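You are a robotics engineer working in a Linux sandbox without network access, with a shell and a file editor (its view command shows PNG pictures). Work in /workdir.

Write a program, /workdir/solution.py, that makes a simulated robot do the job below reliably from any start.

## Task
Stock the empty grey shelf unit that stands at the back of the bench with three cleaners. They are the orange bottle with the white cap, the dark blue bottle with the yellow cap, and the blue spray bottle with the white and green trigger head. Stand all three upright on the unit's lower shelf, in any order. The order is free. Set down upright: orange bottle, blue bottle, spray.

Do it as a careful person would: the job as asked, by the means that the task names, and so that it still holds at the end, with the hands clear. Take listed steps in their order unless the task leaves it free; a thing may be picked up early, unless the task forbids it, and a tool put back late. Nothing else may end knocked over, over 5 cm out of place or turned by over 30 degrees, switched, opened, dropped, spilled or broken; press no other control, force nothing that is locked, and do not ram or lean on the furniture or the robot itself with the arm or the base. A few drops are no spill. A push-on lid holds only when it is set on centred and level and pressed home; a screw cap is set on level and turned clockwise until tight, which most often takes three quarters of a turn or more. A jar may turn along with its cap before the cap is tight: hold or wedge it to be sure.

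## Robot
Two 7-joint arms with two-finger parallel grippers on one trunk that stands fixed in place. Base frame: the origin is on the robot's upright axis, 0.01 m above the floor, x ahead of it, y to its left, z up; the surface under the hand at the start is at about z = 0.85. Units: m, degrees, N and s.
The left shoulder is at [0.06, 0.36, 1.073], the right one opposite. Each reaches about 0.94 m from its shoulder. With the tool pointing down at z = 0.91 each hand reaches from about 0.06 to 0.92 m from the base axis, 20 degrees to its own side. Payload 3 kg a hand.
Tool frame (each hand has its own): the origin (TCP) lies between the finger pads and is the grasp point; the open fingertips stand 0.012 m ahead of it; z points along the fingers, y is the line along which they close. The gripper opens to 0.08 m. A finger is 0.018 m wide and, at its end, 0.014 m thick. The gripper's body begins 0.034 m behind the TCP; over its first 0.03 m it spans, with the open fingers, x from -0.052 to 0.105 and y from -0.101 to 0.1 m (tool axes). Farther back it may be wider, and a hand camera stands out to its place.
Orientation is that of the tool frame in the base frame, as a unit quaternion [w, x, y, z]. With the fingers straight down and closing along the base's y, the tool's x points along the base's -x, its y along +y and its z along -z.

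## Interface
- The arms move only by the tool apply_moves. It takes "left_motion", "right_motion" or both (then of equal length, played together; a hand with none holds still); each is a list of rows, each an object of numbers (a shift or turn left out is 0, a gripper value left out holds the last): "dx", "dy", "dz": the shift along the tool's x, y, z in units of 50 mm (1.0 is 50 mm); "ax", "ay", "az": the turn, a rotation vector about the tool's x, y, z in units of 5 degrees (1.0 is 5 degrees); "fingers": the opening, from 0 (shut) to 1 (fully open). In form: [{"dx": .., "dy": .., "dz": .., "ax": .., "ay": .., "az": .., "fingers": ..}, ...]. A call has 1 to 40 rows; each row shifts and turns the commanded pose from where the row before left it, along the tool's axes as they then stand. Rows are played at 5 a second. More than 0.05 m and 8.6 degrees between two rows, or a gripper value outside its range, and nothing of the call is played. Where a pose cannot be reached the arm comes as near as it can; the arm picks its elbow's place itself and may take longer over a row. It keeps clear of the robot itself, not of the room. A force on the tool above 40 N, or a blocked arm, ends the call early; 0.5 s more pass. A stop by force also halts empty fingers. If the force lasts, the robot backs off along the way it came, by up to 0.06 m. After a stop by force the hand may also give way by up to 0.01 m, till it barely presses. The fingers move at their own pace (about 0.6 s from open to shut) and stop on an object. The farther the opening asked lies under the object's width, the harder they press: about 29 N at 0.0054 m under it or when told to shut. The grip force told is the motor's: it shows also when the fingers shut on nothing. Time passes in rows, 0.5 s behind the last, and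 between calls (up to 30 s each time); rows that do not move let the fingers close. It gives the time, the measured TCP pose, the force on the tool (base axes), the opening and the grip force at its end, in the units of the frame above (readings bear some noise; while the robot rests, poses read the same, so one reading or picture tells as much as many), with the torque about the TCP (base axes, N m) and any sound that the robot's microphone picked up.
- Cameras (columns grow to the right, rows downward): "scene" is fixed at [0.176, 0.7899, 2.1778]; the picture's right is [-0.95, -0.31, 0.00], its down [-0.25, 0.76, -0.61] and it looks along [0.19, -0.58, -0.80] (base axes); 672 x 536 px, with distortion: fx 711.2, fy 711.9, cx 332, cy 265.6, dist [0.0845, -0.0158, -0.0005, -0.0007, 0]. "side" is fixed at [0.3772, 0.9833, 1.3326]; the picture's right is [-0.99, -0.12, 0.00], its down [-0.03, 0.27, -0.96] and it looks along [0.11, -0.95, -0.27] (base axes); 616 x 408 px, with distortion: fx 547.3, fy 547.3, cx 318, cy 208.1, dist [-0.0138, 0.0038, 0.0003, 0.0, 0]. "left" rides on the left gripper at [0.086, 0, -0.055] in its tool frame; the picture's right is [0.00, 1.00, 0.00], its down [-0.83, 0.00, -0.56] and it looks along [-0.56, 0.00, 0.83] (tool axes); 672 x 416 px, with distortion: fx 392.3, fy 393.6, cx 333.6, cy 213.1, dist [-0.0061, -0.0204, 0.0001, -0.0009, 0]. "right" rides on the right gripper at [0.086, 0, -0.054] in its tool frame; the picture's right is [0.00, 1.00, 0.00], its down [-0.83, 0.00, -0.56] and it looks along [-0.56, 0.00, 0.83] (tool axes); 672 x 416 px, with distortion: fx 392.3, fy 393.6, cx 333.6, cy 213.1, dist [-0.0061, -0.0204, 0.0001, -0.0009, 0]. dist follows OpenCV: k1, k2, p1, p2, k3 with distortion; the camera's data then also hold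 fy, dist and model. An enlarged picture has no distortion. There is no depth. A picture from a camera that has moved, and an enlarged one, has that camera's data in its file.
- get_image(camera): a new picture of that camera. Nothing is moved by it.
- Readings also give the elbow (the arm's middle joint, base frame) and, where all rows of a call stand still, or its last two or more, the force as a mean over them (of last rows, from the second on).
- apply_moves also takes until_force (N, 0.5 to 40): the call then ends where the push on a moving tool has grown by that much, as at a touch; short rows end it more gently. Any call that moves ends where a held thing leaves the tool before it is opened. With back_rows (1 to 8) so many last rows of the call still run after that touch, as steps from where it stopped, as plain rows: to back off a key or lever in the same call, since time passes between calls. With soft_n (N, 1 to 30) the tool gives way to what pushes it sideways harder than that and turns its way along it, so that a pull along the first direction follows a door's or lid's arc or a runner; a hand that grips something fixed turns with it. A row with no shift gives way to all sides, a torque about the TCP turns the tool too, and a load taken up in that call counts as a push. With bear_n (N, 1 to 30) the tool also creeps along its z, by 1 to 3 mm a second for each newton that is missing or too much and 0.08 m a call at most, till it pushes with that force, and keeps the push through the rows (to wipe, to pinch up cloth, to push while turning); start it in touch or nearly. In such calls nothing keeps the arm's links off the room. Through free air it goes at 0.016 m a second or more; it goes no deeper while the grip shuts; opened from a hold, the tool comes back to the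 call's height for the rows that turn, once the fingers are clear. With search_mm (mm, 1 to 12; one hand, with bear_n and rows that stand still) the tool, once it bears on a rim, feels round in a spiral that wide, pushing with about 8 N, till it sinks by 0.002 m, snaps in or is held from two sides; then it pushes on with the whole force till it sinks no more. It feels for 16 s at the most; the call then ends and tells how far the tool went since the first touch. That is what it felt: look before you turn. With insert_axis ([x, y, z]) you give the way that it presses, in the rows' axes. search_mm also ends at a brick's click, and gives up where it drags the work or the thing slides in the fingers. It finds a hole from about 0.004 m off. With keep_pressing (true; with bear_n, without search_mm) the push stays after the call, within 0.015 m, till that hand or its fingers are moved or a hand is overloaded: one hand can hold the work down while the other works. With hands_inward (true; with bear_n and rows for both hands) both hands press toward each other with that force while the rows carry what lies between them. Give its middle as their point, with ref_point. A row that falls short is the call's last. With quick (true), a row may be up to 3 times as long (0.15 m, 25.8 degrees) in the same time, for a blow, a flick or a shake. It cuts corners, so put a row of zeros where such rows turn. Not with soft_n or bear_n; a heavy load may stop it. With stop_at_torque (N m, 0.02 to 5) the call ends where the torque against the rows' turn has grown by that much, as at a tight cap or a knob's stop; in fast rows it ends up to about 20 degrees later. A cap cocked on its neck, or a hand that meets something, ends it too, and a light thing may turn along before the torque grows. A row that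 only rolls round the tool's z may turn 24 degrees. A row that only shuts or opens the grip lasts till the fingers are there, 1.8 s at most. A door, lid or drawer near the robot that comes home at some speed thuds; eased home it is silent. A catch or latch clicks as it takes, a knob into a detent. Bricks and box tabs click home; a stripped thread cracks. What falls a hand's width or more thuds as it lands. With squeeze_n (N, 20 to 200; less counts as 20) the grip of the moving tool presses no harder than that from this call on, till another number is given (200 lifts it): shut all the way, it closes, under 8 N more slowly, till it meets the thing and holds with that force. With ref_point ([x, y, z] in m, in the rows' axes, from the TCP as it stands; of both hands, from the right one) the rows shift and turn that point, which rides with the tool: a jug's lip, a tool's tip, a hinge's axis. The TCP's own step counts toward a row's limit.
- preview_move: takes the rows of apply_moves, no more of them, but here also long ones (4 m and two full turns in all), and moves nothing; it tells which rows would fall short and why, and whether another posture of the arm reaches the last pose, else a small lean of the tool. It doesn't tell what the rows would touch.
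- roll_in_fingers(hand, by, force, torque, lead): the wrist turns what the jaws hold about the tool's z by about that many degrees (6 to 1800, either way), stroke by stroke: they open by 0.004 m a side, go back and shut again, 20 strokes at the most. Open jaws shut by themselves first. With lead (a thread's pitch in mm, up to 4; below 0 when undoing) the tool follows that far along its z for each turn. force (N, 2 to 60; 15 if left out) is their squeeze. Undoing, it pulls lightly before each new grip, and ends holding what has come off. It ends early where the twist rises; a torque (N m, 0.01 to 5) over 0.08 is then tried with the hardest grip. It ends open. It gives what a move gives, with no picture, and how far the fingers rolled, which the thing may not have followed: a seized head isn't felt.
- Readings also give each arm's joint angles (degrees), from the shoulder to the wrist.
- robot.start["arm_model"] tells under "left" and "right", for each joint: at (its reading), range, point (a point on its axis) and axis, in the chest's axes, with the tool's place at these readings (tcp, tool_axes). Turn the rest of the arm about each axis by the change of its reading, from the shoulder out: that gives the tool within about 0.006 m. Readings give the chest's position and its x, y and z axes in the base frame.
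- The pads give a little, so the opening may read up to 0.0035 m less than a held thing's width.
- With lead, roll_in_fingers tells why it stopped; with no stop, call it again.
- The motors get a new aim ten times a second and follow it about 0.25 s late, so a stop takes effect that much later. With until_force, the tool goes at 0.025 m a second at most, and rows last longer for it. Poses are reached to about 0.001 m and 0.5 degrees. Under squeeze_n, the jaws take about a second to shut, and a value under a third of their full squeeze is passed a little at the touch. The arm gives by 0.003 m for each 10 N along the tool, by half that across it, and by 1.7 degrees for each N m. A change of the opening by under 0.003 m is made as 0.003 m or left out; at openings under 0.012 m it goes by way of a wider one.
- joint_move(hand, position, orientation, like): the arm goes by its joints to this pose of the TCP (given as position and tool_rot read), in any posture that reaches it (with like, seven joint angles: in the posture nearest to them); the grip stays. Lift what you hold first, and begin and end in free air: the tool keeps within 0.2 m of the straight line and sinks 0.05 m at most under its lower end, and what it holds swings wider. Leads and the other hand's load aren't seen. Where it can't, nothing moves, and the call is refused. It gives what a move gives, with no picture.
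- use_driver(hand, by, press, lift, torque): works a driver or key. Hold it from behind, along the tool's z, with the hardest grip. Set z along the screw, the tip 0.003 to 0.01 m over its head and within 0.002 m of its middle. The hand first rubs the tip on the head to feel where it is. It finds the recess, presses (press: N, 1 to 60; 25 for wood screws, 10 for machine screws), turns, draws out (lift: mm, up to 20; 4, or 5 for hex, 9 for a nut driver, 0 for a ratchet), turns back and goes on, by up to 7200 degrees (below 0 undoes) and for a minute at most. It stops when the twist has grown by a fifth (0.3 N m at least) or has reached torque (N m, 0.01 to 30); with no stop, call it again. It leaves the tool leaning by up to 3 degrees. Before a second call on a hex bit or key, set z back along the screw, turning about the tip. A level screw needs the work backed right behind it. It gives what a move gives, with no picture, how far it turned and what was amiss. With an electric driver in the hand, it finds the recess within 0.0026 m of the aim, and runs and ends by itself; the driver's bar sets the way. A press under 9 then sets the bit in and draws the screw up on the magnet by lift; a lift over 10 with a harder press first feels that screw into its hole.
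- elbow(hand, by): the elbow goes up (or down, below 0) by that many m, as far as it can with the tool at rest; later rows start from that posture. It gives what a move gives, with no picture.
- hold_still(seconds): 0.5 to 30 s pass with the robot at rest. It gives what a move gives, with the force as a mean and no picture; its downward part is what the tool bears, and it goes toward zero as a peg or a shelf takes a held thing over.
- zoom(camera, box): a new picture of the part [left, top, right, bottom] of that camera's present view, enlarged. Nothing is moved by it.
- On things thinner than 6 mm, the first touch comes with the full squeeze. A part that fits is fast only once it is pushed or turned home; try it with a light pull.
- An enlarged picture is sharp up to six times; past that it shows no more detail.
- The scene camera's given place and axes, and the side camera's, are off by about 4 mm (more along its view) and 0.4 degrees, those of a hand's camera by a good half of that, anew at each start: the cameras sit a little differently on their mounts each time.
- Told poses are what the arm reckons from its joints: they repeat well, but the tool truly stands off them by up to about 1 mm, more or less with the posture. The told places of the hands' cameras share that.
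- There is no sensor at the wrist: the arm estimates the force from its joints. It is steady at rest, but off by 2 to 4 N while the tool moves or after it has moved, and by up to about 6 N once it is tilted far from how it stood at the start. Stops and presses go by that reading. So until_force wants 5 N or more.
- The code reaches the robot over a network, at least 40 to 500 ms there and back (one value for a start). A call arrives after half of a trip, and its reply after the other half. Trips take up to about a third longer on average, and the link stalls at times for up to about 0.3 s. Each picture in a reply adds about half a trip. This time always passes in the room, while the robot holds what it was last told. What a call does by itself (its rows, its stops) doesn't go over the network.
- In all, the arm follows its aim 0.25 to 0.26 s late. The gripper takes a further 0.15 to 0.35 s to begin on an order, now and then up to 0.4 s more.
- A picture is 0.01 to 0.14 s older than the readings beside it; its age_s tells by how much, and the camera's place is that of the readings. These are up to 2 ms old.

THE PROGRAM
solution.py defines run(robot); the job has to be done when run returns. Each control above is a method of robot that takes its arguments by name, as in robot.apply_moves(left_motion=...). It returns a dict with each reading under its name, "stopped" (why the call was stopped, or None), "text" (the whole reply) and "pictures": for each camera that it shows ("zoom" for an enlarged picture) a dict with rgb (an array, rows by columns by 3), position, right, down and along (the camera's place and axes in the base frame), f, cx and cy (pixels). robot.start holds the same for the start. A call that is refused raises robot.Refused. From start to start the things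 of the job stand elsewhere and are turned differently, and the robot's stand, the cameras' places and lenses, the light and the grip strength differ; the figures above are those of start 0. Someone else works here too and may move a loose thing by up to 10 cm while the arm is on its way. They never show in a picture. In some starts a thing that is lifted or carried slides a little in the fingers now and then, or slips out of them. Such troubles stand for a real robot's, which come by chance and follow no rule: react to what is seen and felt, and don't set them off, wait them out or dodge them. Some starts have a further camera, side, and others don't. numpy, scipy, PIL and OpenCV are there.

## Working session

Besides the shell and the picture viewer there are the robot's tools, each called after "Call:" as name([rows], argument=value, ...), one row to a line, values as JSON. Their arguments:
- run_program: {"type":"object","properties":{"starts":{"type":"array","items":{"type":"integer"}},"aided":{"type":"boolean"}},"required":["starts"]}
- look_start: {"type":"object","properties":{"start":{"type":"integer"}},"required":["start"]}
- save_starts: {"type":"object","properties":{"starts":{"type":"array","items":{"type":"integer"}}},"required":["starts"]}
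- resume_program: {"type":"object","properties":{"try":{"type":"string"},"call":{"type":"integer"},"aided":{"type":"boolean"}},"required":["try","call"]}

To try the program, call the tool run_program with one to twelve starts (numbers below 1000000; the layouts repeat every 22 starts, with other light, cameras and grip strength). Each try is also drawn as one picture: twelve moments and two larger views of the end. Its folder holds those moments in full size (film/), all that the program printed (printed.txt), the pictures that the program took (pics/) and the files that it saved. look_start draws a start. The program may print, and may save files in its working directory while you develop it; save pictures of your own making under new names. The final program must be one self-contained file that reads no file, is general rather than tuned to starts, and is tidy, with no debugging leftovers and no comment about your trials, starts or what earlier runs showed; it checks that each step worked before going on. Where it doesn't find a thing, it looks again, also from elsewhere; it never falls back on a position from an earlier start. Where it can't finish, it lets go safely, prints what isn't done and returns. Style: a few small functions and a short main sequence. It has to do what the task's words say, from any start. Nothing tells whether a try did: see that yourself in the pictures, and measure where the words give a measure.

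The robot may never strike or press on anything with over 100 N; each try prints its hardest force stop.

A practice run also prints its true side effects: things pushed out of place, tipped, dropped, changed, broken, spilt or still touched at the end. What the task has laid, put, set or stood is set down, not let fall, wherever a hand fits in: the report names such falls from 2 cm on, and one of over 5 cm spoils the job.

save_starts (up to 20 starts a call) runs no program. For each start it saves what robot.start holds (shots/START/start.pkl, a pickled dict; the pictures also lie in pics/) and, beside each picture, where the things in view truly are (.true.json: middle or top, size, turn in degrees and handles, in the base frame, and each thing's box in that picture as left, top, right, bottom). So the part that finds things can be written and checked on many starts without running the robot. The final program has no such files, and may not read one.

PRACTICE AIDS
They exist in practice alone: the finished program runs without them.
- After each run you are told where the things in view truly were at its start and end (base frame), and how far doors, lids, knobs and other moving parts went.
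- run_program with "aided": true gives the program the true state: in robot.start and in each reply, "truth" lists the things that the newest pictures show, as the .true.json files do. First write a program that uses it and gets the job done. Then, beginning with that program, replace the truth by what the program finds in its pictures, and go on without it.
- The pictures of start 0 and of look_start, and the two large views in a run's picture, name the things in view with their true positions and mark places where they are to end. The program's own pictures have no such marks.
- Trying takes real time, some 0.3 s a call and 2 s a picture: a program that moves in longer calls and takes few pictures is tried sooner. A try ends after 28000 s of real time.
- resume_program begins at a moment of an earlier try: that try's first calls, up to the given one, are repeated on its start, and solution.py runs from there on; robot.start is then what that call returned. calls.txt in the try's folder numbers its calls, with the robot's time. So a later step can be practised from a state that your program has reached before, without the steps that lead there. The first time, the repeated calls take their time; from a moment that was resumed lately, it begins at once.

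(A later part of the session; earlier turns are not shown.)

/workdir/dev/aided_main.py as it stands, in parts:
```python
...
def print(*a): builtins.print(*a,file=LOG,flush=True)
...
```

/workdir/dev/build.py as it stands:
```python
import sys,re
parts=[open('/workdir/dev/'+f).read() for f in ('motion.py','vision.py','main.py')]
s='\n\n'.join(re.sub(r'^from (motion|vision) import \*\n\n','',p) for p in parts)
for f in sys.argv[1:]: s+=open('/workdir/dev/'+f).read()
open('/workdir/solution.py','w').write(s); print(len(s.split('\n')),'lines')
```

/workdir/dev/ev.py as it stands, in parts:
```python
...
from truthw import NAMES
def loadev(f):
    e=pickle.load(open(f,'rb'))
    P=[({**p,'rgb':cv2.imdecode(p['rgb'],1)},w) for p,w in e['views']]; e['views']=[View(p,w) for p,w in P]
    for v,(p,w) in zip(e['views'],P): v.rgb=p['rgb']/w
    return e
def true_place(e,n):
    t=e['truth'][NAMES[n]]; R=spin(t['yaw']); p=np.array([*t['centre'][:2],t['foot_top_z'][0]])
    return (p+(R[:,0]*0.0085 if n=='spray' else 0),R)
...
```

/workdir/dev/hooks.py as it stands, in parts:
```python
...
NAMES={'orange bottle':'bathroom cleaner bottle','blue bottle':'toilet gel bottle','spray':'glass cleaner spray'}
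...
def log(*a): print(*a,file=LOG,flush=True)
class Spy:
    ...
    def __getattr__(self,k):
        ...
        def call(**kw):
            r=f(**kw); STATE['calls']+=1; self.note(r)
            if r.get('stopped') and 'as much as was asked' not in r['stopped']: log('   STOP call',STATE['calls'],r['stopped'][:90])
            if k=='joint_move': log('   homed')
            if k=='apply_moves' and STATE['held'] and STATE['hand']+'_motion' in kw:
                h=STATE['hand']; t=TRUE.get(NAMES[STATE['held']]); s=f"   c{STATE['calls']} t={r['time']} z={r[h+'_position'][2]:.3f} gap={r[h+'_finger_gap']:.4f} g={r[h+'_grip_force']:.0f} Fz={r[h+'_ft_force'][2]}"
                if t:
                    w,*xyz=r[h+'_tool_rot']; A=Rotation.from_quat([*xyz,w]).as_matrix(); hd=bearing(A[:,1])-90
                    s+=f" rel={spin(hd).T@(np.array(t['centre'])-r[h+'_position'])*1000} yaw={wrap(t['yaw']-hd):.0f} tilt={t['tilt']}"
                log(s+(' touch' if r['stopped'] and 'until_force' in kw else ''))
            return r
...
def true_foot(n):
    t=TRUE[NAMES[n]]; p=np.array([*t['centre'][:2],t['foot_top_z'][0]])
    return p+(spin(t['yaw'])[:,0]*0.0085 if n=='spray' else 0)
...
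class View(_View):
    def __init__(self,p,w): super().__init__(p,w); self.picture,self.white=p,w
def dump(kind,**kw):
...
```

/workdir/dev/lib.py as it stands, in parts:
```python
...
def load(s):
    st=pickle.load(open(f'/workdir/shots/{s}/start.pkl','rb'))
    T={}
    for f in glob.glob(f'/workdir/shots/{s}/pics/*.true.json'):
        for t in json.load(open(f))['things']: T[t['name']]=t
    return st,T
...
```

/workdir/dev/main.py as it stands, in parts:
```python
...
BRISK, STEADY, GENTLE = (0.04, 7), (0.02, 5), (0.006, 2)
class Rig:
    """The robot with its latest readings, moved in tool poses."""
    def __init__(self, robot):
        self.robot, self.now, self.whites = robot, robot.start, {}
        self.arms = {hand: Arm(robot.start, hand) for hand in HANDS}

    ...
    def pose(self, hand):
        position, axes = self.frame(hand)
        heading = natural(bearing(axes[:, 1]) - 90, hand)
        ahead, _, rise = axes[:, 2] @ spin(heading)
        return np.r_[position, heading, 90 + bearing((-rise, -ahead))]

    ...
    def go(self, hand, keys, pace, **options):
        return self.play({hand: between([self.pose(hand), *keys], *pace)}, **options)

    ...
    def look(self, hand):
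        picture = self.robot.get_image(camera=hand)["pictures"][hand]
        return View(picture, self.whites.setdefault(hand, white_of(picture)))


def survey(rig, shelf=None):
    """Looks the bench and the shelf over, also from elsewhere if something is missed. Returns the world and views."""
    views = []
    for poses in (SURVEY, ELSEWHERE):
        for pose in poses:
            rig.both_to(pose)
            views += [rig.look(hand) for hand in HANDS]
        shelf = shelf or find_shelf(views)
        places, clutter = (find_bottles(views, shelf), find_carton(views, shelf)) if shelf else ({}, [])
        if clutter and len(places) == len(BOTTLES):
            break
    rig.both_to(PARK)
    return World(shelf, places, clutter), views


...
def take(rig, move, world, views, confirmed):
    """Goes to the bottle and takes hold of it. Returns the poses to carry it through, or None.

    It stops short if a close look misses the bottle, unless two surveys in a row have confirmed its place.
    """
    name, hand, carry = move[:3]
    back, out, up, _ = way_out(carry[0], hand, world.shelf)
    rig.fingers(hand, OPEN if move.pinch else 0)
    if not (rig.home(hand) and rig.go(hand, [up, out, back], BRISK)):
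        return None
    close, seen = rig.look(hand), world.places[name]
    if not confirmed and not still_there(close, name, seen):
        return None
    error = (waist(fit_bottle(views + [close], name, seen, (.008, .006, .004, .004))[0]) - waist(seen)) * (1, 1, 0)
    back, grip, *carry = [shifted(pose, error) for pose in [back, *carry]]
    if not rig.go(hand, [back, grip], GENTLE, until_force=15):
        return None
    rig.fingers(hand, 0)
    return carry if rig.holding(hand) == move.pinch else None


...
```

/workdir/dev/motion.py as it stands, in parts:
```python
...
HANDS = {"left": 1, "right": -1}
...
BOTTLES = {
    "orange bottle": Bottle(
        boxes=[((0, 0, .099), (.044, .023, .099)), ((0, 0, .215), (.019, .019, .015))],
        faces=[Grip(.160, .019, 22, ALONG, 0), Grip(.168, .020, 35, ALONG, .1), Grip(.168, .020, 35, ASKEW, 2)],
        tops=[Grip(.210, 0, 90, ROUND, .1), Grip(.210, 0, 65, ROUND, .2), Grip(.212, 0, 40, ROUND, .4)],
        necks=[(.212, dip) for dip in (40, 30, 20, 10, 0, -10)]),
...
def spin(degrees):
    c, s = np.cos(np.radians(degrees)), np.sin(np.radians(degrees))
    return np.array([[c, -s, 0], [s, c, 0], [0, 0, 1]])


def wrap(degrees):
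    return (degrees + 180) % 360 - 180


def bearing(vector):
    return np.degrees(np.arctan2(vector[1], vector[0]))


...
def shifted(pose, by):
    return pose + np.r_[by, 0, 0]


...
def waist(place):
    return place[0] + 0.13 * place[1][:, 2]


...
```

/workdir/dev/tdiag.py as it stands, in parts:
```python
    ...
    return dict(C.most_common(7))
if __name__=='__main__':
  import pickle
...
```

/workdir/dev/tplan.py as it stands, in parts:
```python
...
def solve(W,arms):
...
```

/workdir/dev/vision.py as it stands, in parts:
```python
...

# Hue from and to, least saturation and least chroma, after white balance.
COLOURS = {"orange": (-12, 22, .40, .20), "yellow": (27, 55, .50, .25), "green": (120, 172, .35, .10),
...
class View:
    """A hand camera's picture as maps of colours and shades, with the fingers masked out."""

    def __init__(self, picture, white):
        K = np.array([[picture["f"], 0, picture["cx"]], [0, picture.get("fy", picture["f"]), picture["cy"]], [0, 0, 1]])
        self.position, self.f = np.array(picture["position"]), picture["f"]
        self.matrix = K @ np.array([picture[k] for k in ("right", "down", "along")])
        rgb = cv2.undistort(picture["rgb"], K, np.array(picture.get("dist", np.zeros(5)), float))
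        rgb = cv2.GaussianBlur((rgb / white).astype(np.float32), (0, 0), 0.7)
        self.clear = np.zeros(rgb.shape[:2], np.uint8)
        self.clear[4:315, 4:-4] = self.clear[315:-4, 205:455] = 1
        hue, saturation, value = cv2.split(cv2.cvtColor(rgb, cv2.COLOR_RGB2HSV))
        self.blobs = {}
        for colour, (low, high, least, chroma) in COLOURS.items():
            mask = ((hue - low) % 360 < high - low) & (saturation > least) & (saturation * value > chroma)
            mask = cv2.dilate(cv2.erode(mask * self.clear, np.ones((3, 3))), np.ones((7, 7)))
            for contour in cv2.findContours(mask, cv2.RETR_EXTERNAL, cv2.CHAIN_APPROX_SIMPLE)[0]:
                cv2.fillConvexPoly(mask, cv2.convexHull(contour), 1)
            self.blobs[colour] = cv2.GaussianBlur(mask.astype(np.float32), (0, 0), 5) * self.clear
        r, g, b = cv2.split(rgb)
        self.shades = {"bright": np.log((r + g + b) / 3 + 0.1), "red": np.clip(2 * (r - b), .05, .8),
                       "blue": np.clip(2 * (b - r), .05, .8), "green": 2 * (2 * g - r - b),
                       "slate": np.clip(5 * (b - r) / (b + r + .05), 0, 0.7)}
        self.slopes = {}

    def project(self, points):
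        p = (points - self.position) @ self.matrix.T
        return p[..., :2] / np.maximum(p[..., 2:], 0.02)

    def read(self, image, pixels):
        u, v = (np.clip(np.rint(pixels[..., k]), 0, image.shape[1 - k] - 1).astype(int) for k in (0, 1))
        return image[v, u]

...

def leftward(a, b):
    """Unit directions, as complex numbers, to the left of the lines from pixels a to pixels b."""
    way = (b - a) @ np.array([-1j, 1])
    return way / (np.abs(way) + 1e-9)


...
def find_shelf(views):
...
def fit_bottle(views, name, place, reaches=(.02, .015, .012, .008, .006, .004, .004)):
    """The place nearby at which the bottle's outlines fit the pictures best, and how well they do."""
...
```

Call:
resume_program(try="028_start111", call=37, aided=true)

```text
start 111: the program crashed; ended at 77 s after 5 calls; force stops 0; side effects: glass spray tipped; glass spray on the floor; picture: runs/029_start111/film.png
truly, at the start (base frame, m): bathroom cleaner bottle middle [0.392, 0.109, 0.969], turned -4.0 degrees; lower display shelf top [0.925, -0.073, 0.926], turned -92.0 degrees; toilet gel bottle middle [0.393, 0.014, 0.95], turned 67.0 degrees; glass cleaner spray middle [0.753, -0.088, 0.985], turned 10.0 degrees; bathroom cleaner cap middle [0.392, 0.109, 1.071], turned -4.0 degrees; toilet gel cap middle [0.393, 0.014, 1.051], turned 67.0 degrees; front glass spray trigger middle [0.722, -0.093, 1.07], turned to -0.0 degrees (shut 0.0, open 20.0); boxed bulb middle [0.717, -0.311, 0.914], turned -80.0 degrees; print key middle [0.743, -0.517, 0.958], slid to -0.0 (shut 0.0, open 0.002); clear key middle [0.741, -0.572, 0.958], slid to -0.0 (shut 0.0, open 0.002)
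truly, at the end (base frame, m): bathroom cleaner bottle middle [0.392, 0.109, 0.969], turned -4.0 degrees; lower display shelf top [0.925, -0.073, 0.926], turned -92.0 degrees; toilet gel bottle middle [0.393, 0.014, 0.95], turned 67.0 degrees; glass cleaner spray middle [0.881, 0.456, 0.08], turned -7.0 degrees; toilet gel cap middle [0.393, 0.014, 1.051], turned 67.0 degrees; bathroom cleaner cap middle [0.392, 0.109, 1.071], turned -4.0 degrees; boxed bulb middle [0.717, -0.311, 0.914], turned -80.0 degrees
truly, parts that move: front glass spray trigger turns from 0 (shut) to 20 (open) degrees: -0 at the start, -0 to -0 on the way, -0 at the end; print key slides from 0 (shut) to 2 (open) mm: -0 at the start, -0 to -0 on the way, -0 at the end; clear key slides from 0 (shut) to 2 (open) mm: -0 at the start, -0 to -0 on the way, -0 at the end
Traceback (most recent call last):
  File "solution.py", line 923, in run
    rig.now=rig.robot.apply_moves(right_motion=[{'fingers':(rig.gap(h)-.0065)/OPEN}]+[{'dx':0}]*5)
            ~~~~~~~~~~~~~~~~~~~~~^^^^^^^^^^^^^^^^^^^^^^^^^^^^^^^^^^^^^^^^^^^^^^^^^^^^^^^^^^^^^^^^^
  File "solution.py", line 862, in call
    r=f(**kw); STATE['calls']+=1; self.note(r)
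Refused: -0.08124999999999999 is not a number from 0 to 1
```

```bash
cd /workdir; cat runs/029_start111/log.txt; grep MOVE runs/028_start111/log.txt | cut -c1-100; cd dev; python build.py
```

```text
lift with fingers left shut
   c1 t=73.5 z=0.962 gap=0.0428 g=42 Fz=-3.8 rel=[29.  0. 29.] yaw=-2 tilt=9
   STOP call 2 stopped in row 2 (right hand): the held thing left the tool; the commanded pose is now the
   c2 t=74.7 z=0.971 gap=0.0000 g=30 Fz=0.2 rel=[145.   6. -14.] yaw=-9 tilt=63
   c3 t=75.7 z=0.978 gap=0.0000 g=30 Fz=-0.2 rel=[ 332.  113. -432.] yaw=-100 tilt=170
   c4 t=76.6 z=0.987 gap=0.0000 g=30 Fz=-1.0 rel=[ 474.   83. -911.] yaw=-76 tilt=119
fingers change in the air
MOVE spray right h15>57 d65>65 z1.093 cost 0.27 to [-200.  125.  -70.] 2s
MOVE spray right h60>41 d35>35 z0.955 cost 0.30 to [-10. 125.   0.] 1s
MOVE spray right h64>31 d35>35 z0.955 cost 0.32 to [-10. 125.   0.] 1s
MOVE spray right h65>31 d35>35 z0.955 cost 0.32 to [-10. 125.   0.] 1s
MOVE spray right h67>57 d22>22 z0.958 cost 0.02 to [-200.  125.  -70.] 2s
MOVE spray right h60>41 d35>35 z0.955 cost 0.30 to [-10. 125.   0.] 1s
MOVE spray right h63>57 d22>22 z0.958 cost 0.01 to [-200.   55.  -70.] 3s
MOVE spray left h-2>42 d65>65 z0.893 RAKE cost -0.26 to [-131.   28.   19.] 1s
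MOVE spray left h-1>43 d65>65 z0.892 RAKE cost -0.26 to [-131.   28.   17.] 1s
MOVE spray left h53>75 d90>90 z0.886 RAKE cost -0.21 to [-92.  53.  20.] 9s
MOVE spray right h-5>60 d82>83 z0.871 cost 1.44 to [-414. -150.  -42.] 7s
MOVE spray right h22>60 d86>83 z0.881 cost 1.43 to [-414. -151.  -50.] 4s
MOVE spray right h60>60 d82>169 z0.871 cost 1.79 to [-399. -123.  -69.] 1s
MOVE spray right h60>60 d82>169 z0.871 cost 1.79 to [-400. -126.  -69.] 1s
MOVE spray right h55>55 d93>177 z0.881 cost 1.83 to [-428. -134.  -70.] 1s
MOVE spray right h55>55 d94>177 z0.882 cost 1.83 to [-427. -136.  -70.] 1s
MOVE spray right h57>60 d100>101 z0.871 cost 1.47 to [-414. -150.  -60.] 2s
MOVE spray right h58>60 d100>101 z0.871 cost 1.47 to [-414. -150.  -59.] 2s
MOVE spray right h60>60 d90>177 z0.871 cost 1.83 to [-412. -141.  -70.] 1s
MOVE spray right h60>60 d90>177 z0.871 cost 1.83 to [-414. -144.  -71.] 1s
MOVE spray right h60>60 d82>169 z0.871 cost 1.95 to [-412. -141.  -71.] 1s
MOVE spray right h59>59 d79>162 z0.881 cost 1.76 to [-412. -143.  -70.] 1s
MOVE spray right h60>60 d90>91 z0.871 cost 1.42 to [-414. -150.  -52.] 1s
MOVE spray right h59>59 d82>169 z0.871 cost 1.95 to [-411. -141.  -71.] 1s
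843 lines
```

```bash
cd /workdir; ls runs/*/ev01_survey.pkl | tr '\n' ' '; echo; cat dev/tsurv.py; ls shots | head -50 | tr '\n' ' '; python - <<'E'
import glob,pickle,cv2
print(cv2.__version__, hasattr(cv2,'SIFT_create'))
S=set()
for f in glob.glob('/workdir/runs/*/ev01_survey.pkl'):
    t=pickle.load(open(f,'rb'))['truth']
    S|={(k,tuple(v['size'])) for k,v in t.items() if 'size' in v and any(s in k for s in('bottle','spray','shelf','bulb'))}
print(sorted(S))
E
ls runs/027_start108/pics | head -30 | tr '\n' ' '; cat runs/027_start108/pics/002_left.json; df -h /workdir | tail -1
```

```text
runs/012_start0/ev01_survey.pkl runs/012_start4/ev01_survey.pkl runs/013_start1/ev01_survey.pkl runs/013_start2/ev01_survey.pkl runs/013_start3/ev01_survey.pkl runs/013_start5/ev01_survey.pkl runs/013_start6/ev01_survey.pkl runs/013_start7/ev01_survey.pkl runs/013_start8/ev01_survey.pkl runs/013_start9/ev01_survey.pkl runs/014_start10/ev01_survey.pkl runs/014_start11/ev01_survey.pkl runs/014_start12/ev01_survey.pkl runs/014_start14/ev01_survey.pkl runs/014_start15/ev01_survey.pkl runs/014_start16/ev01_survey.pkl runs/014_start17/ev01_survey.pkl runs/014_start18/ev01_survey.pkl runs/014_start19/ev01_survey.pkl runs/014_start20/ev01_survey.pkl runs/014_start21/ev01_survey.pkl runs/016_start1/ev01_survey.pkl runs/016_start17/ev01_survey.pkl runs/016_start7/ev01_survey.pkl runs/016_start9/ev01_survey.pkl runs/017_start1/ev01_survey.pkl runs/017_start17/ev01_survey.pkl runs/017_start6/ev01_survey.pkl runs/017_start7/ev01_survey.pkl runs/018_start11/ev01_survey.pkl runs/018_start13/ev01_survey.pkl runs/018_start14/ev01_survey.pkl runs/018_start16/ev01_survey.pkl runs/018_start17/ev01_survey.pkl runs/019_start17/ev01_survey.pkl runs/020_start17/ev01_survey.pkl runs/021_start17/ev01_survey.pkl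 runs/022_start17/ev01_survey.pkl runs/023_start11/ev01_survey.pkl runs/023_start17/ev01_survey.pkl runs/023_start18/ev01_survey.pkl runs/023_start19/ev01_survey.pkl runs/024_start11/ev01_survey.pkl runs/024_start17/ev01_survey.pkl runs/024_start18/ev01_survey.pkl runs/024_start19/ev01_survey.pkl runs/025_start1/ev01_survey.pkl runs/025_start19/ev01_survey.pkl runs/025_start6/ev01_survey.pkl runs/025_start7/ev01_survey.pkl runs/026_start14/ev01_survey.pkl runs/028_start111/ev01_survey.pkl 
from ev import *
S=[]
for f in sorted(glob.glob('../runs/'+sys.argv[1]+'/ev*_survey.pkl'))[int(sys.argv[2])::int(sys.argv[3])]:
    e=loadev(f); sh=e['world'][0]
    for n in BOTTLES:
        t=e['truth'][NAMES[n]]
        F=sorted([x for st in (True,False) for x in candidates(e['views'],n,sh,st)],key=lambda x:-x[0])
        if not F: print(f,n,'none'); continue
        err=lambda p:np.linalg.norm(p[0]+p[1][:,2]*{'o':.113,'b':.094,'s':.129}[n[0]]-t['centre']); tilt=lambda p:abs(np.degrees(np.arccos(min(1,p[1][2,2])))-t['tilt'])
        q,p=F[0]; o=max([x[0] for x in F if err(x[1])>.025 or tilt(x[1])>10]+[0]); S.append((q,o,q/(o+1e-3),err(p)*1000,tilt(p)))
        if q<0.22 or o>0.85*q or err(p)>0.017 or tilt(p)>5: print(f[8:],n,np.round(S[-1],2))
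np.set_printoptions(precision=2,suppress=True); print(len(S)); print(np.percentile(S,[0,5,50,95,100],axis=0).T)
0 1 10 1001 11 12 123456 13 14 15 16 17 18 19 2 20 20003 21 22 23 24 25 26 27 28 29 3 30 31 32 33 34 345678 35 36 37 38 39 4 5 5002 6 7 70004 777777 8 9 999998 4.12.0 True
[('bathroom cleaner bottle', (0.086, 0.045, 0.226)), ('boxed bulb', (0.06, 0.06, 0.115)), ('glass cleaner spray', (0.101, 0.048, 0.258)), ('lower display shelf', (0.58, 0.15)), ('toilet gel bottle', (0.08, 0.045, 0.188))]
000_left.json 000_left.png 000_right.json 000_right.png 000_scene.json 000_scene.png 000_side.json 000_side.png 002_left.json 002_left.png 003_right.json 003_right.png 006_left.json 006_left.png 007_right.json 007_right.png 009_left.json 009_left.png 010_right.json 010_right.png 016_left.json 016_left.png 033_left.json 033_left.png 034_right.json 034_right.png 036_left.json 036_left.png 037_right.json 037_right.png {"position": [0.2126, 0.3605, 1.5654], "right": [0.6672, 0.7449, -0.0016], "down": [0.5704, -0.5096, 0.6442], "along": [0.4791, -0.4307, -0.7648], "f": 392.3, "cx": 333.6, "cy": 213.1, "fy": 393.6, "dist": [-0.0061, -0.0204, 0.0001, -0.0009, 0], "model": "radial", "age_s": 0.04}/dev/vda        252G  3.2G   79G   4% /
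```

```bash
cd /workdir/dev; cmp ../solution.py solution_v027.py && echo clean; mkdir -p v027; cp motion.py vision.py main.py hooks.py v027/
cat > tcal.py <<'E'
from ev import *
from scipy.optimize import least_squares
import time
def feats(p):
    K = np.array([[p["f"], 0, p["cx"]], [0, p.get("fy", p["f"]), p["cy"]], [0, 0, 1]])
    clear = np.zeros(p['rgb'].shape[:2], np.uint8); clear[4:315, 4:-4] = clear[315:-4, 205:455] = 1
    k,d=cv2.SIFT_create(800,contrastThreshold=0.01).detectAndCompute(cv2.cvtColor(p['rgb'],cv2.COLOR_RGB2GRAY),clear)
    r=cv2.undistortPoints(np.array([[x.pt] for x in k]),K,np.array(p['dist'],float))[:,0]
    r=np.c_[r,np.ones(len(r))]
    return r/np.linalg.norm(r,axis=1,keepdims=True),d
def cam(p,c):
    A=np.array([p[k] for k in ('right','down','along')])
    return p['position']+c[:3]@A, Rotation.from_rotvec(c[3:]).as_matrix().T@A
def miss(pa,Aa,ra,pb,Ab,rb):
    a,b=ra@Aa,rb@Ab; base=pb-pa
    return (np.cross(a,b)@base)/np.hypot(np.linalg.norm(np.cross(a,base),axis=-1),np.linalg.norm(np.cross(b,base),axis=-1))
def calibrate(P,ratio=.8):
    F=[feats(p) for p in P]; pairs=[]
    for i,j in itertools.combinations(range(len(P)),2):
        m=[(a.queryIdx,a.trainIdx) for a,b in cv2.BFMatcher().knnMatch(F[i][1],F[j][1],2) if a.distance<ratio*b.distance]
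        m=np.array(m,int).reshape(-1,2); ra,rb=F[i][0][m[:,0]],F[j][0][m[:,1]]
        ok=np.abs(miss(*cam(P[i],np.zeros(6)),ra,*cam(P[j],np.zeros(6)),rb))<.02
        pairs.append((i,j,ra[ok],rb[ok]))
    S=np.repeat([.0025,.0045],3)
    def res(x):
        C=[cam(p,x.reshape(2,6)[k%2]*S) for k,p in enumerate(P)]
        return np.concatenate([miss(*C[i],ra,*C[j],rb) for i,j,ra,rb in pairs])
    r0=res(np.zeros(12)); J=np.array([res(e)-r0 for e in np.eye(12)]).T; x=np.zeros(12)
    for s in np.geomspace(.01,.0012,20):
        r=r0+J@x; w=1/(1+(r/s)**2)**2/SIG**2
        x=-np.linalg.solve(J.T*w@J+np.eye(12),J.T*w@r0)
    r=r0+J@x
    return x.reshape(2,6)*S,(len(r),(np.abs(r0)<.0012).sum(),(np.abs(r)<.0012).sum())
SIG=.002
def fixed(p,c):
    pos,A=cam(p,c); return {**p,'position':pos,'right':A[0],'down':A[1],'along':A[2]}
if __name__=='__main__':
  np.set_printoptions(precision=0,suppress=True,linewidth=220)
  seen={}
  for f in sorted(glob.glob('../runs/*/ev01_survey.pkl')): seen[f.split('start')[1].split('/')[0]]=f
  ALL=[]
  for s,f in list(seen.items())[::-1][int(sys.argv[1])::int(sys.argv[2])]:
    e=pickle.load(open(f,'rb')); P=[{**p,'rgb':cv2.imdecode(p['rgb'],1)} for p,w in e['views']][:6]; Wh=[w for p,w in e['views']]
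    t0=time.time(); c,st=calibrate(P); dt=time.time()-t0
    out=[]
    for cc in (c*0,c):
        V=[View(fixed(p,cc[k%2]),Wh[k]) for k,p in enumerate(P)]; E=[]
        for n in BOTTLES:
            t=true_place(e,n); pl,q=fit_bottle(V,n,t); E.append(np.r_[(waist(pl)-waist(t))*1000,(bearing(pl[1][:,0])-bearing(t[1][:,0])+90)%180-90,q*100])
        out.append(np.array(E))
    ALL.append(out)
    print(s,st,'%.1fs'%dt,' '.join(str(x) for x in out[0]),'=>',' '.join(str(x) for x in out[1]),flush=True)
  A=np.array(ALL); np.set_printoptions(precision=1); print('rms',np.sqrt((A**2).mean((0,2))),'max',np.abs(A).max((0,2)))
E
export OMP_NUM_THREADS=1; python tcal.py 0 2 > o1.txt 2>&1 & python tcal.py 1 2 > o2.txt 2>&1; wait; cat o1.txt o2.txt
```

```text
clean
111 (311, np.int64(68), np.int64(174)) 0.5s [ 2. -1. -0. 16. 34.] [ 5. -1. -1. -2. 25.] [-6. -6. -5.  4. 37.] => [-2. -2. -1.  2. 47.] [-2. -2. -1. -0. 36.] [-3. -2. -1.  1. 44.]
21 (401, np.int64(132), np.int64(237)) 0.4s [ 0. -0.  1. -0. 43.] [ 2. -2.  3.  0. 48.] [ 1. -2.  1.  1. 43.] => [ 0.  0.  1. -1. 43.] [ 0. -1.  1.  1. 49.] [ 0. -1.  0.  1. 43.]
19 (336, np.int64(157), np.int64(175)) 0.4s [ 1.  1. -2.  6. 45.] [-2. -1. -2.  2. 48.] [ 0. -1. -3.  0. 38.] => [-0.  0. -1.  3. 48.] [-1. -1.  0.  2. 50.] [ 1. -1. -1.  1. 40.]
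17 (318, np.int64(108), np.int64(197)) 0.4s [-4. -1. -1. -3. 49.] [-2. -1.  0. -3. 46.] [-3. -1. -2.  1. 50.] => [-2.  1. -3. -1. 50.] [-1. -0. -4. -2. 48.] [-0.  0. -3.  2. 51.]
15 (313, np.int64(89), np.int64(174)) 0.5s [ 1.  1. -6.  1. 45.] [ 0. -3. -3. -4. 45.] [ 2. -4. -4.  2. 38.] => [-2. -1. -1.  4. 45.] [-3. -1.  2.  0. 44.] [-3. -3. -0.  2. 38.]
12 (293, np.int64(144), np.int64(166)) 0.4s [ 0. -1.  1.  1. 44.] [ 0. -2.  1.  1. 45.] [ 0. -1.  2.  0. 40.] => [ 1. -1. -1. -2. 44.] [ 1. -1. -1. -2. 47.] [ 2.  0. -1. -0. 41.]
10 (319, np.int64(131), np.int64(200)) 0.5s [-1.  0. -6. -3. 45.] [ 0. -0. -3. -2. 45.] [ 2.  2. -2. -2. 48.] => [ 1.  0.  1. -1. 51.] [ 0. -1.  1.  4. 49.] [ 1.  1. -0.  0. 51.]
8 (291, np.int64(113), np.int64(183)) 0.4s [ 2. -2.  2.  2. 46.] [-2. -2.  6.  8. 40.] [-4. -1.  5.  2. 45.] => [ 1. -3. -0.  0. 49.] [-0. -4.  4.  4. 44.] [-1. -2.  3.  2. 46.]
6 (308, np.int64(115), np.int64(152)) 0.4s [ 0. -3.  2.  5. 41.] [ 1. -3.  2. 14. 41.] [-0. -4.  3.  0. 41.] => [-0.  0.  2.  0. 45.] [-0. -0.  2.  7. 44.] [ 1. -2.  1.  0. 42.]
3 (356, np.int64(110), np.int64(186)) 0.4s [-2. -1.  4. -2. 43.] [-2. -0.  5. -3. 48.] [-4.  1.  2. -1. 46.] => [ 0. -0.  1.  1. 43.] [ 0. -1. -0.  1. 48.] [-0. -1. -1. -2. 48.]
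1 (341, np.int64(122), np.int64(213)) 0.4s [ 1.  1. -5.  4. 46.] [ 1. -0. -5. -0. 37.] [ 3. -2. -8.  1. 46.] => [-1.  1. -2.  1. 47.] [-1.  1. -2. -1. 37.] [-0.  0. -4.  1. 47.]
0 (274, np.int64(107), np.int64(147)) 0.4s [ 0. -0. -0. 11. 42.] [-5.  1.  3.  2. 40.] [-2. -1. -1. -0. 35.] => [-1.  0. -0.  4. 46.] [-3.  0.  1.  1. 46.] [-2. -1. -1. -1. 39.]
rms [[ 2.3  1.9  3.4  4.8 43. ]
 [ 1.4  1.3  1.8  2.2 45.4]] max [[ 5.7  5.8  8.1 16.4 49.9]
 [ 3.1  3.8  4.   7.4 51. ]]
13 (318, np.int64(90), np.int64(169)) 0.5s [-1. -2. -5.  4. 41.] [-3. -0. -1.  2. 43.] [-2. -2. -3. -2. 43.] => [ 1. -0. -3.  4. 42.] [-1. -0. -1.  1. 44.] [ 1. -2. -4. -2. 42.]
20 (327, np.int64(151), np.int64(184)) 0.4s [ 1. -3.  3.  1. 45.] [ 0. -3.  3. -1. 43.] [ 1. -3.  2. -0. 40.] => [ 1. -1.  1.  0. 45.] [ 1. -1.  0. -3. 44.] [ 3. -1. -1.  0. 40.]
18 (335, np.int64(160), np.int64(202)) 0.4s [ 3. -1. -2.  3. 47.] [ 0.  0. -1.  4. 47.] [ 3. -2. -5.  0. 41.] => [ 1. -1. -2.  0. 49.] [ 1. -0. -1.  1. 49.] [ 1. -1. -3.  1. 44.]
16 (294, np.int64(108), np.int64(136)) 0.4s [ 0. -1.  1.  2. 44.] [ 1. -1.  3.  0. 47.] [ 1. -2.  3. -0. 42.] => [-1.  1. -1.  2. 45.] [-0.  0. -0.  1. 47.] [-0. -1. -1. -0. 42.]
14 (271, np.int64(115), np.int64(164)) 0.5s [-3. -2. -1.  4. 44.] [-5. -1.  1.  3. 42.] [-3. -1. -1.  2. 42.] => [-2. -2. -2.  4. 44.] [-3. -2.  0.  3. 44.] [-2. -2. -2.  2. 42.]
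11 (347, np.int64(132), np.int64(196)) 0.4s [ 2. -2. -3.  6. 50.] [ 1. -2. -1.  2. 50.] [ 3. -1. -3.  1. 49.] => [ 1. -1. -2.  2. 52.] [ 0. -0. -1.  1. 50.] [ 2.  1. -2.  1. 50.]
9 (321, np.int64(91), np.int64(189)) 0.5s [-2.  4. -0. -0. 48.] [-2.  4.  1.  2. 48.] [-1.  4. -1. -3. 50.] => [-1.  2.  1.  0. 48.] [-2.  2.  1.  3. 48.] [-1.  1.  1. -2. 51.]
7 (270, np.int64(113), np.int64(148)) 0.4s [-0. -2. -5.  0. 44.] [-0. -2. -5.  3. 44.] [ 1. -1. -4. -0. 43.] => [-1. -1. -5.  1. 45.] [-1. -1. -4.  3. 44.] [ 1. -0. -4. -0. 43.]
5 (274, np.int64(99), np.int64(150)) 0.5s [-0.  0.  0. -1. 48.] [ 3.  1. -2.  1. 51.] [ 4.  1. -2.  2. 51.] => [-1.  0.  4.  1. 49.] [-0.  2.  3.  1. 52.] [ 1.  1.  1.  2. 52.]
2 (258, np.int64(120), np.int64(157)) 0.4s [-4.  3. -0. -9. 45.] [-1. -1. -3. -5. 46.] [-2.  4. -2.  2. 51.] => [-2.  1. -0. -4. 48.] [-1.  0. -1. -0. 49.] [-0.  1. -1.  2. 52.]
4 (349, np.int64(170), np.int64(192)) 0.4s [ 1. -2. -6.  5. 47.] [ 0. -4. -1.  2. 46.] [ 3. -3. -5.  0. 51.] => [-2. -1. -2.  2. 48.] [-1. -2.  0. -0. 47.] [-0. -0. -2.  0. 51.]
rms [[ 2.3  2.3  2.9  3.  45.9]
 [ 1.4  1.3  2.1  1.9 46.7]] max [[ 5.5  4.4  6.   8.9 51.4]
 [ 3.5  2.4  4.7  4.2 52.3]]
```

```bash
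cd /workdir/dev; cat > tcal2.py <<'E'
import tcal
from tcal import *
np.set_printoptions(precision=1,suppress=True,linewidth=220)
seen={}
for f in sorted(glob.glob('../runs/*/ev01_survey.pkl')): seen[f.split('start')[1].split('/')[0]]=f
D=[]
for s,f in seen.items():
  for g in (f,f.replace('ev01','ev03')):
    try: e=pickle.load(open(g,'rb'))
    except Exception: continue
    P=[{**p,'rgb':cv2.imdecode(p['rgb'],1)} for p,w in e['views']][:6]; Wh=[w for p,w in e['views']]; del e['views']; D.append((e,P,Wh))
orig=cv2.SIFT_create
for nf,ct,ratio,sig in eval(sys.argv[1]):
    cv2.SIFT_create=lambda *a,**k: orig(nf,contrastThreshold=ct); tcal.SIG=sig; E=[]; N=[]
    for e,P,Wh in D:
        c,st=calibrate(P,ratio); N.append(st)
        V=[View(fixed(p,c[k%2]),Wh[k]) for k,p in enumerate(P)]
        for n in BOTTLES:
            if e['truth'][NAMES[n]]['tilt']>2 or e['truth'][NAMES[n]]['foot_top_z'][0]>0.9: continue
            t=true_place(e,n); pl,q=fit_bottle(V,n,t); E.append(np.r_[(waist(pl)-waist(t))*1000,(bearing(pl[1][:,0])-bearing(t[1][:,0])+90)%180-90,q*100])
    E=np.array(E); print(nf,ct,ratio,sig,len(E),np.mean(N,0),'mean',E.mean(0),'rms',np.sqrt((E**2).mean(0))[:4],'max',np.abs(E).max(0)[:4],flush=True)
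E
export OMP_NUM_THREADS=1; python tcal2.py "[(800,.01,.8,10),(800,.01,.8,.002),(800,.01,.8,.001),(800,.01,.8,.0005)]" > o1.txt 2>&1 & python tcal2.py "[(1500,.005,.85,.002),(1500,.005,.85,.001),(1500,.01,.9,.001),(0,.04,.8,.001)]" > o2.txt 2>&1; wait; cat o1.txt o2.txt
```

```text
800 0.01 0.8 10 119 [337.5 127.  127. ] mean [-0.2 -0.8 -0.8  1.3 44.7] rms [2.3 2.3 3.2 4.1] max [ 5.7  9.  10.8 16.4]
800 0.01 0.8 0.002 119 [337.5 127.  195.7] mean [-0.3 -0.4 -0.5  0.7 46.5] rms [1.3 1.4 1.9 2. ] max [3.5 4.  4.9 7.4]
800 0.01 0.8 0.001 119 [337.5 127.  199.1] mean [-0.4 -0.3 -0.3  0.6 46.5] rms [1.4 1.3 2.  1.9] max [3.4 3.8 5.4 6.4]
800 0.01 0.8 0.0005 119 [337.5 127.  199.8] mean [-0.5 -0.3  0.   0.6 46.4] rms [1.6 1.4 2.7 2. ] max [4.1 4.1 7.3 7.4]
1500 0.005 0.85 0.002 119 [578.6 176.9 270. ] mean [-0.4 -0.3 -0.5  0.6 46.5] rms [1.3 1.3 1.9 2. ] max [3.3 3.5 4.8 8.5]
1500 0.005 0.85 0.001 119 [578.6 176.9 272. ] mean [-0.5 -0.3 -0.3  0.6 46.5] rms [1.5 1.4 2.  2. ] max [4.7 3.5 5.6 9.6]
1500 0.01 0.9 0.001 119 [758.5 204.9 316.3] mean [-0.6 -0.4  0.2  0.7 46.4] rms [1.5 1.3 2.3 2. ] max [3.2 3.1 5.5 8.6]
0 0.04 0.8 0.001 119 [272.3 106.6 171.5] mean [-0.5 -0.3 -0.5  0.5 46.4] rms [1.5 1.4 2.5 2.1] max [4.2 3.5 8.2 6.6]
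```

```bash
cd /workdir/dev; python - <<'E'
s=open('vision.py').read()
old=s[s.index('    def __init__(self, picture, white):'):s.index('        self.clear = np.zeros')]
new='''    def __init__(self, picture, hand, white):
        self.hand, self.f, cx, cy = hand, picture["f"], picture["cx"], picture["cy"]
        self.lens = np.array([[self.f, 0, cx], [0, picture.get("fy", self.f), cy], [0, 0, 1]])
        self.told = np.array([picture[k] for k in ("position", "right", "down", "along")])
        rgb = cv2.undistort(picture["rgb"], self.lens, np.array(picture.get("dist", np.zeros(5)), float))
        self.grey = cv2.cvtColor(rgb, cv2.COLOR_RGB2GRAY)
        rgb = cv2.GaussianBlur((rgb / white).astype(np.float32), (0, 0), 0.7)
'''
s=s.replace(old,new)
s=s.replace('''    def project(self, points):''','''    def mounted(self, offsets):
        """Sets the camera's place: the told one, shifted and turned by its hand's offset. Returns the view."""
        self.position = self.told[0] + offsets[self.hand][:3] @ self.told[1:]
        self.matrix = self.lens @ Rotation.from_rotvec(offsets[self.hand][3:]).as_matrix() @ self.told[1:]
        return self

    def rays(self, pixels):
        rays = np.c_[pixels, np.ones(len(pixels))] @ np.linalg.inv(self.matrix).T
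        return rays / np.linalg.norm(rays, axis=1, keepdims=True)

    def project(self, points):''')
s=s.replace('''def leftward(a, b):''','''def shared_features(views):
    """For each two views, the pixels at which they seem to show the same details."""
    sift, pairs = cv2.SIFT_create(1000, contrastThreshold=0.01), {}
    features = [(view, *sift.detectAndCompute(view.grey, view.clear)) for view in views]
    for (a, spots_a, looks_a), (b, spots_b, looks_b) in itertools.combinations(features, 2):
        if min(len(spots_a), len(spots_b)) > 1:
            nearest = cv2.BFMatcher().knnMatch(looks_a, looks_b, 2)
            pairs[a, b] = np.reshape([spots_a[best.queryIdx].pt + spots_b[best.trainIdx].pt
                                      for best, second in nearest if best.distance < 0.8 * second.distance], (-1, 4))
    return pairs


def ray_misses(pairs, offsets):
    """The angles by which the rays to the same detail pass each other."""
    misses = []
    for (a, b), pixels in pairs.items():
        base = b.mounted(offsets).position - a.mounted(offsets).position
        p, q = a.rays(pixels[:, :2]), b.rays(pixels[:, 2:])
        misses += list(np.cross(p, q) @ base / np.linalg.norm(np.c_[np.cross(p, base), np.cross(q, base)], axis=1))
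    return np.array(misses)


def calibrate(views):
    """How far each hand's camera sits off its told place, found by making the views agree with each other."""
    def offsets(shares):
        return dict(zip(HANDS, shares.reshape(2, 6) * MOUNT_PLAY))

    pairs, shares = shared_features(views), np.zeros(12)
    misses = ray_misses(pairs, offsets(shares))
    J = np.array([ray_misses(pairs, offsets(unit)) - misses for unit in np.eye(12)]).T
    for spread in np.geomspace(0.01, 0.0012, 20):
        weights = (0.002 * (1 + ((misses + J @ shares) / spread) ** 2)) ** -2
        shares = -np.linalg.solve(J.T * weights @ J + np.eye(12), J.T * weights @ misses)
    return offsets(shares)


def leftward(a, b):''')
s=s.replace('''# Hue from and to,''','''# The usual play of a hand camera on its mount: three shifts (m) and three turns (rad).
MOUNT_PLAY = np.repeat([0.0025, 0.0045], 3)
# Hue from and to,''')
open('vision.py','w').write(s)

s=open('main.py').read()
s=s.replace('''        self.robot, self.now, self.whites = robot, robot.start, {}''','''        self.robot, self.now, self.whites, self.offsets = robot, robot.start, {}, {}''')
s=s.replace("return View(picture, self.whites","return View(picture, hand, self.whites")
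s=s.replace('''        shelf = shelf or find_shelf(views)''','''        rig.offsets = calibrate(views)
        views = [view.mounted(rig.offsets) for view in views]
        shelf = shelf or find_shelf(views)''')
s=s.replace("close, seen = rig.look(hand), world","close, seen = rig.look(hand).mounted(rig.offsets), world")
open('main.py','w').write(s)

s=open('hooks.py').read()
s=s.replace("def __init__(self,p,w): super().__init__(p,w); self.picture,self.white=p,w","""def __init__(self,p,h,w): super().__init__(p,h,w); self.picture,self.white=p,w
    def mounted(self,o): self.picture={**self.picture,'hand':self.hand,'offset':o[self.hand]}; return super().mounted(o)""")
s=s.replace("""s+=f" rel={spin(hd).T@(np.array(t['centre'])-r[h+'_position'])*1000}""","""s+=f" rel={spin(hd).T@(np.array(t['centre'])+spin(t['yaw'])[:,0]*(.0085 if STATE['held']=='spray' and t['tilt']<45 else 0)-r[h+'_position'])*1000}""")
open('hooks.py','w').write(s)

s=open('ev.py').read()
s=s.replace("e['views']=[View(p,w) for p,w in P]","""e['views']=[View(p,p.get('hand',list(HANDS)[k%2]),w) for k,(p,w) in enumerate(P)]
    if len(P)>1: e['offsets']=OFF['now']=calibrate(e['views'])
    for v in e['views']: v.mounted({v.hand:P[0][0]['offset']} if len(P)==1 and 'offset' in P[0][0] else OFF['now'] if len(P)>1 else {v.hand:np.zeros(6)})""").replace("def loadev(f):","OFF={}\ndef loadev(f):")
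open('ev.py','w').write(s)
E
cat > x_depth.py <<'E'

_fingers=Rig.fingers
def fingers(self,hand,gap):
    n=STATE['held']; m=STATE.get('move')
    if gap==0 and n and m.pinch and m.carry[0][4]<38:
        p0=self.pose(hand); c0=np.array(TRUE[NAMES[n]]['centre']); f0=true_foot(n); fw=spin(p0[3])[:,0]; STATE['held']=None; out=[]
        for k in range(1,13):
            self.go(hand,[shifted(p0,fw*.002*k)],GENTLE); t=TRUE[NAMES[n]]; d=(t['centre']-c0)@fw
            out.append('%.0f:%.0f/%s/%s'%((f0-self.pose(hand)[:3])@fw*1000,d*1000,t['tilt'],TRUE['front glass spray trigger']['now']))
            if d>.0017: break
        log('PROBE',n,'dip %.0f h %.0f turn %.0f'%(p0[4],(p0[2]-f0[2])*1000,wrap(t['yaw']-p0[3])),' '.join(out))
        self.go(hand,[p0],(.002,1)); STATE['held']=n
    _fingers(self,hand,gap)
Rig.fingers=fingers
E
python build.py hooks.py x_depth.py; export OMP_NUM_THREADS=1;  python tsurv.py 028_start111 0 2 > o1.txt 2>&1 & python tsurv.py 028_start111 1 2 > o2.txt 2>&1; wait; cat o1.txt o2.txt
```

```text
979 lines
39
[[  0.3    0.3    0.37   0.43   0.44]
 [  0.     0.02   0.13   0.25   0.26]
 [  1.21   1.23   3.09  54.27 444.77]
 [  1.23   1.35   2.18  10.18  12.7 ]
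 [  0.03   0.06   0.52   1.74   3.11]]
36
[[ 0.3   0.31  0.37  0.44  0.44]
 [ 0.03  0.04  0.13  0.25  0.26]
 [ 1.2   1.21  2.82 10.85 14.07]
 [ 1.42  1.6   2.47 10.02 14.71]
 [ 0.09  0.14  0.62  1.61  2.42]]
```

Call:
run_program(starts=[111,0,3,5], aided=true)

```text
start 111: the program ran to its end; ended at 412 s after 217 calls; force stops 0; side effects: none; picture: runs/030_start111/film.png
truly, at the start (base frame, m): bathroom cleaner bottle middle [0.392, 0.109, 0.969], turned -4.0 degrees; lower display shelf top [0.925, -0.073, 0.926], turned -92.0 degrees; toilet gel bottle middle [0.393, 0.014, 0.95], turned 67.0 degrees; glass cleaner spray middle [0.753, -0.088, 0.985], turned 10.0 degrees; bathroom cleaner cap middle [0.392, 0.109, 1.071], turned -4.0 degrees; toilet gel cap middle [0.393, 0.014, 1.051], turned 67.0 degrees; front glass spray trigger middle [0.722, -0.093, 1.07], turned to -0.0 degrees (shut 0.0, open 20.0); boxed bulb middle [0.717, -0.311, 0.914], turned -80.0 degrees; print key middle [0.743, -0.517, 0.958], slid to -0.0 (shut 0.0, open 0.002); clear key middle [0.741, -0.572, 0.958], slid to -0.0 (shut 0.0, open 0.002)
truly, at the end (base frame, m): bathroom cleaner bottle middle [0.914, -0.201, 1.039], turned 10.0 degrees; lower display shelf top [0.925, -0.073, 0.926], turned -92.0 degrees; toilet gel bottle middle [0.921, -0.071, 1.02], turned 32.0 degrees; glass cleaner spray middle [0.914, 0.048, 1.055], turned 29.0 degrees
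truly, parts that move: front glass spray trigger turns from 0 (shut) to 20 (open) degrees: -0 at the start, -0 to -0 on the way, -0 at the end; print key slides from 0 (shut) to 2 (open) mm: -0 at the start, -0 to -0 on the way, -0 at the end; clear key slides from 0 (shut) to 2 (open) mm: -0 at the start, -0 to -0 on the way, -0 at the end; labeller roll lid turns from 0 (shut) to 105 (open) degrees: -0 at the start, -0 to -0 on the way, -0 at the end
All three stand on the lower shelf.

start 0: the program ran to its end; ended at 101 s after 47 calls; force stops 0; side effects: none; picture: runs/030_start0/film.png
truly, at the start (base frame, m): bathroom cleaner bottle middle [0.37, 0.163, 0.963], turned 33.0 degrees; lower display shelf top [0.886, 0.024, 0.92], turned -91.0 degrees; toilet gel bottle middle [0.271, -0.296, 0.944], turned 2.0 degrees; glass cleaner spray middle [0.422, -0.036, 0.979], turned 1.0 degrees; bathroom cleaner cap middle [0.37, 0.163, 1.065], turned 33.0 degrees; front glass spray trigger middle [0.39, -0.036, 1.063], turned to -0.0 degrees (shut 0.0, open 20.0); toilet gel cap middle [0.271, -0.296, 1.045], turned 2.0 degrees; boxed bulb middle [0.67, -0.284, 0.908], turned -79.0 degrees; print key middle [0.715, -0.425, 0.952], slid to -0.0 (shut 0.0, open 0.002)
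truly, at the end (base frame, m): bathroom cleaner bottle middle [0.37, 0.163, 0.963], turned 33.0 degrees; lower display shelf top [0.886, 0.024, 0.92], turned -91.0 degrees; toilet gel bottle middle [0.271, -0.296, 0.944], turned 2.0 degrees; glass cleaner spray middle [0.888, 0.026, 1.056], turned 3.0 degrees; toilet gel cap middle [0.271, -0.296, 1.045], turned 2.0 degrees; bathroom cleaner cap middle [0.37, 0.163, 1.065], turned 33.0 degrees
truly, parts that move: front glass spray trigger turns from 0 (shut) to 20 (open) degrees: -0 at the start, -0 to -0 on the way, -0 at the end; print key slides from 0 (shut) to 2 (open) mm: -0 at the start, -0 to -0 on the way, -0 at the end; left bench drawer slides from 0 (shut) to 330 (open) mm: 0 at the start, 0 to 0 on the way, 0 at the end
Not on the lower shelf: orange bottle, blue bottle, spray

start 3: the program ran to its end; ended at 396 s after 190 calls; force stops 0; side effects: none; picture: runs/030_start3/film.png
truly, at the start (base frame, m): bathroom cleaner bottle middle [0.405, 0.084, 0.982], turned -102.0 degrees; lower display shelf top [0.906, 0.038, 0.939], turned -84.0 degrees; toilet gel bottle middle [0.364, -0.179, 0.963], turned 151.0 degrees; glass cleaner spray middle [0.696, -0.076, 0.998], turned -30.0 degrees; front glass spray trigger middle [0.669, -0.06, 1.082], turned to -0.0 degrees (shut 0.0, open 20.0); bathroom cleaner cap middle [0.405, 0.084, 1.083], turned -102.0 degrees; boxed bulb middle [0.736, -0.245, 0.926], turned -72.0 degrees; toilet gel cap middle [0.364, -0.179, 1.064], turned 151.0 degrees; print key middle [0.791, -0.428, 0.971], slid to -0.0 (shut 0.0, open 0.002); clear key middle [0.797, -0.482, 0.971], slid to -0.0 (shut 0.0, open 0.002); labeller roll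 lid middle [0.88, -0.448, 0.975], turned to -0.0 degrees (shut 0.0, open 105.0)
truly, at the end (base frame, m): bathroom cleaner bottle middle [0.882, 0.158, 1.052], turned -5.0 degrees; lower display shelf top [0.906, 0.038, 0.939], turned -84.0 degrees; toilet gel bottle middle [0.908, -0.092, 1.033], turned -161.0 degrees; glass cleaner spray middle [0.893, 0.028, 1.068], turned 47.0 degrees
truly, parts that move: front glass spray trigger turns from 0 (shut) to 20 (open) degrees: -0 at the start, -0 to -0 on the way, -0 at the end; print key slides from 0 (shut) to 2 (open) mm: -0 at the start, -0 to -0 on the way, -0 at the end; clear key slides from 0 (shut) to 2 (open) mm: -0 at the start, -0 to -0 on the way, -0 at the end; labeller roll lid turns from 0 (shut) to 105 (open) degrees: -0 at the start, -0 to -0 on the way, -0 at the end; left bench drawer slides from 0 (shut) to 330 (open) mm: 0 at the start, 0 to 0 on the way, 0 at the end
All three stand on the lower shelf.

start 5: the program ran to its end; ended at 319 s after 158 calls; force stops 0; side effects: none; picture: runs/030_start5/film.png
truly, at the start (base frame, m): bathroom cleaner bottle middle [0.411, 0.234, 0.981], turned -73.0 degrees; lower display shelf top [0.92, 0.02, 0.938], turned -96.0 degrees; toilet gel bottle middle [0.583, -0.23, 0.962], turned 160.0 degrees; glass cleaner spray middle [0.77, 0.011, 0.997], turned 140.0 degrees; bathroom cleaner cap middle [0.411, 0.234, 1.083], turned -73.0 degrees; toilet gel cap middle [0.583, -0.23, 1.063], turned 160.0 degrees; front glass spray trigger middle [0.794, -0.009, 1.082], turned to -0.0 degrees (shut 0.0, open 20.0); boxed bulb middle [0.692, -0.241, 0.926], turned -84.0 degrees; print key middle [0.708, -0.411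, 0.97], slid to -0.0 (shut 0.0, open 0.002); clear key middle [0.703, -0.465, 0.97], slid to -0.0 (shut 0.0, open 0.002); labeller roll lid middle [0.791, -0.45, 0.974], turned to -0.0 degrees (shut 0.0, open 105.0)
truly, at the end (base frame, m): bathroom cleaner bottle middle [0.927, 0.15, 1.051], turned -17.0 degrees; lower display shelf top [0.92, 0.02, 0.938], turned -96.0 degrees; toilet gel bottle middle [0.902, -0.1, 1.032], turned 179.0 degrees; glass cleaner spray middle [0.92, 0.028, 1.067], turned -139.0 degrees
truly, parts that move: front glass spray trigger turns from 0 (shut) to 20 (open) degrees: -0 at the start, -0 to -0 on the way, -0 at the end; print key slides from 0 (shut) to 2 (open) mm: -0 at the start, -0 to -0 on the way, -0 at the end; clear key slides from 0 (shut) to 2 (open) mm: -0 at the start, -0 to -0 on the way, -0 at the end; labeller roll lid turns from 0 (shut) to 105 (open) degrees: -0 at the start, -0 to -0 on the way, -0 at the end; left bench drawer slides from 0 (shut) to 330 (open) mm: 0 at the start, 0 to 0 on the way, 0 at the end
All three stand on the lower shelf.
```

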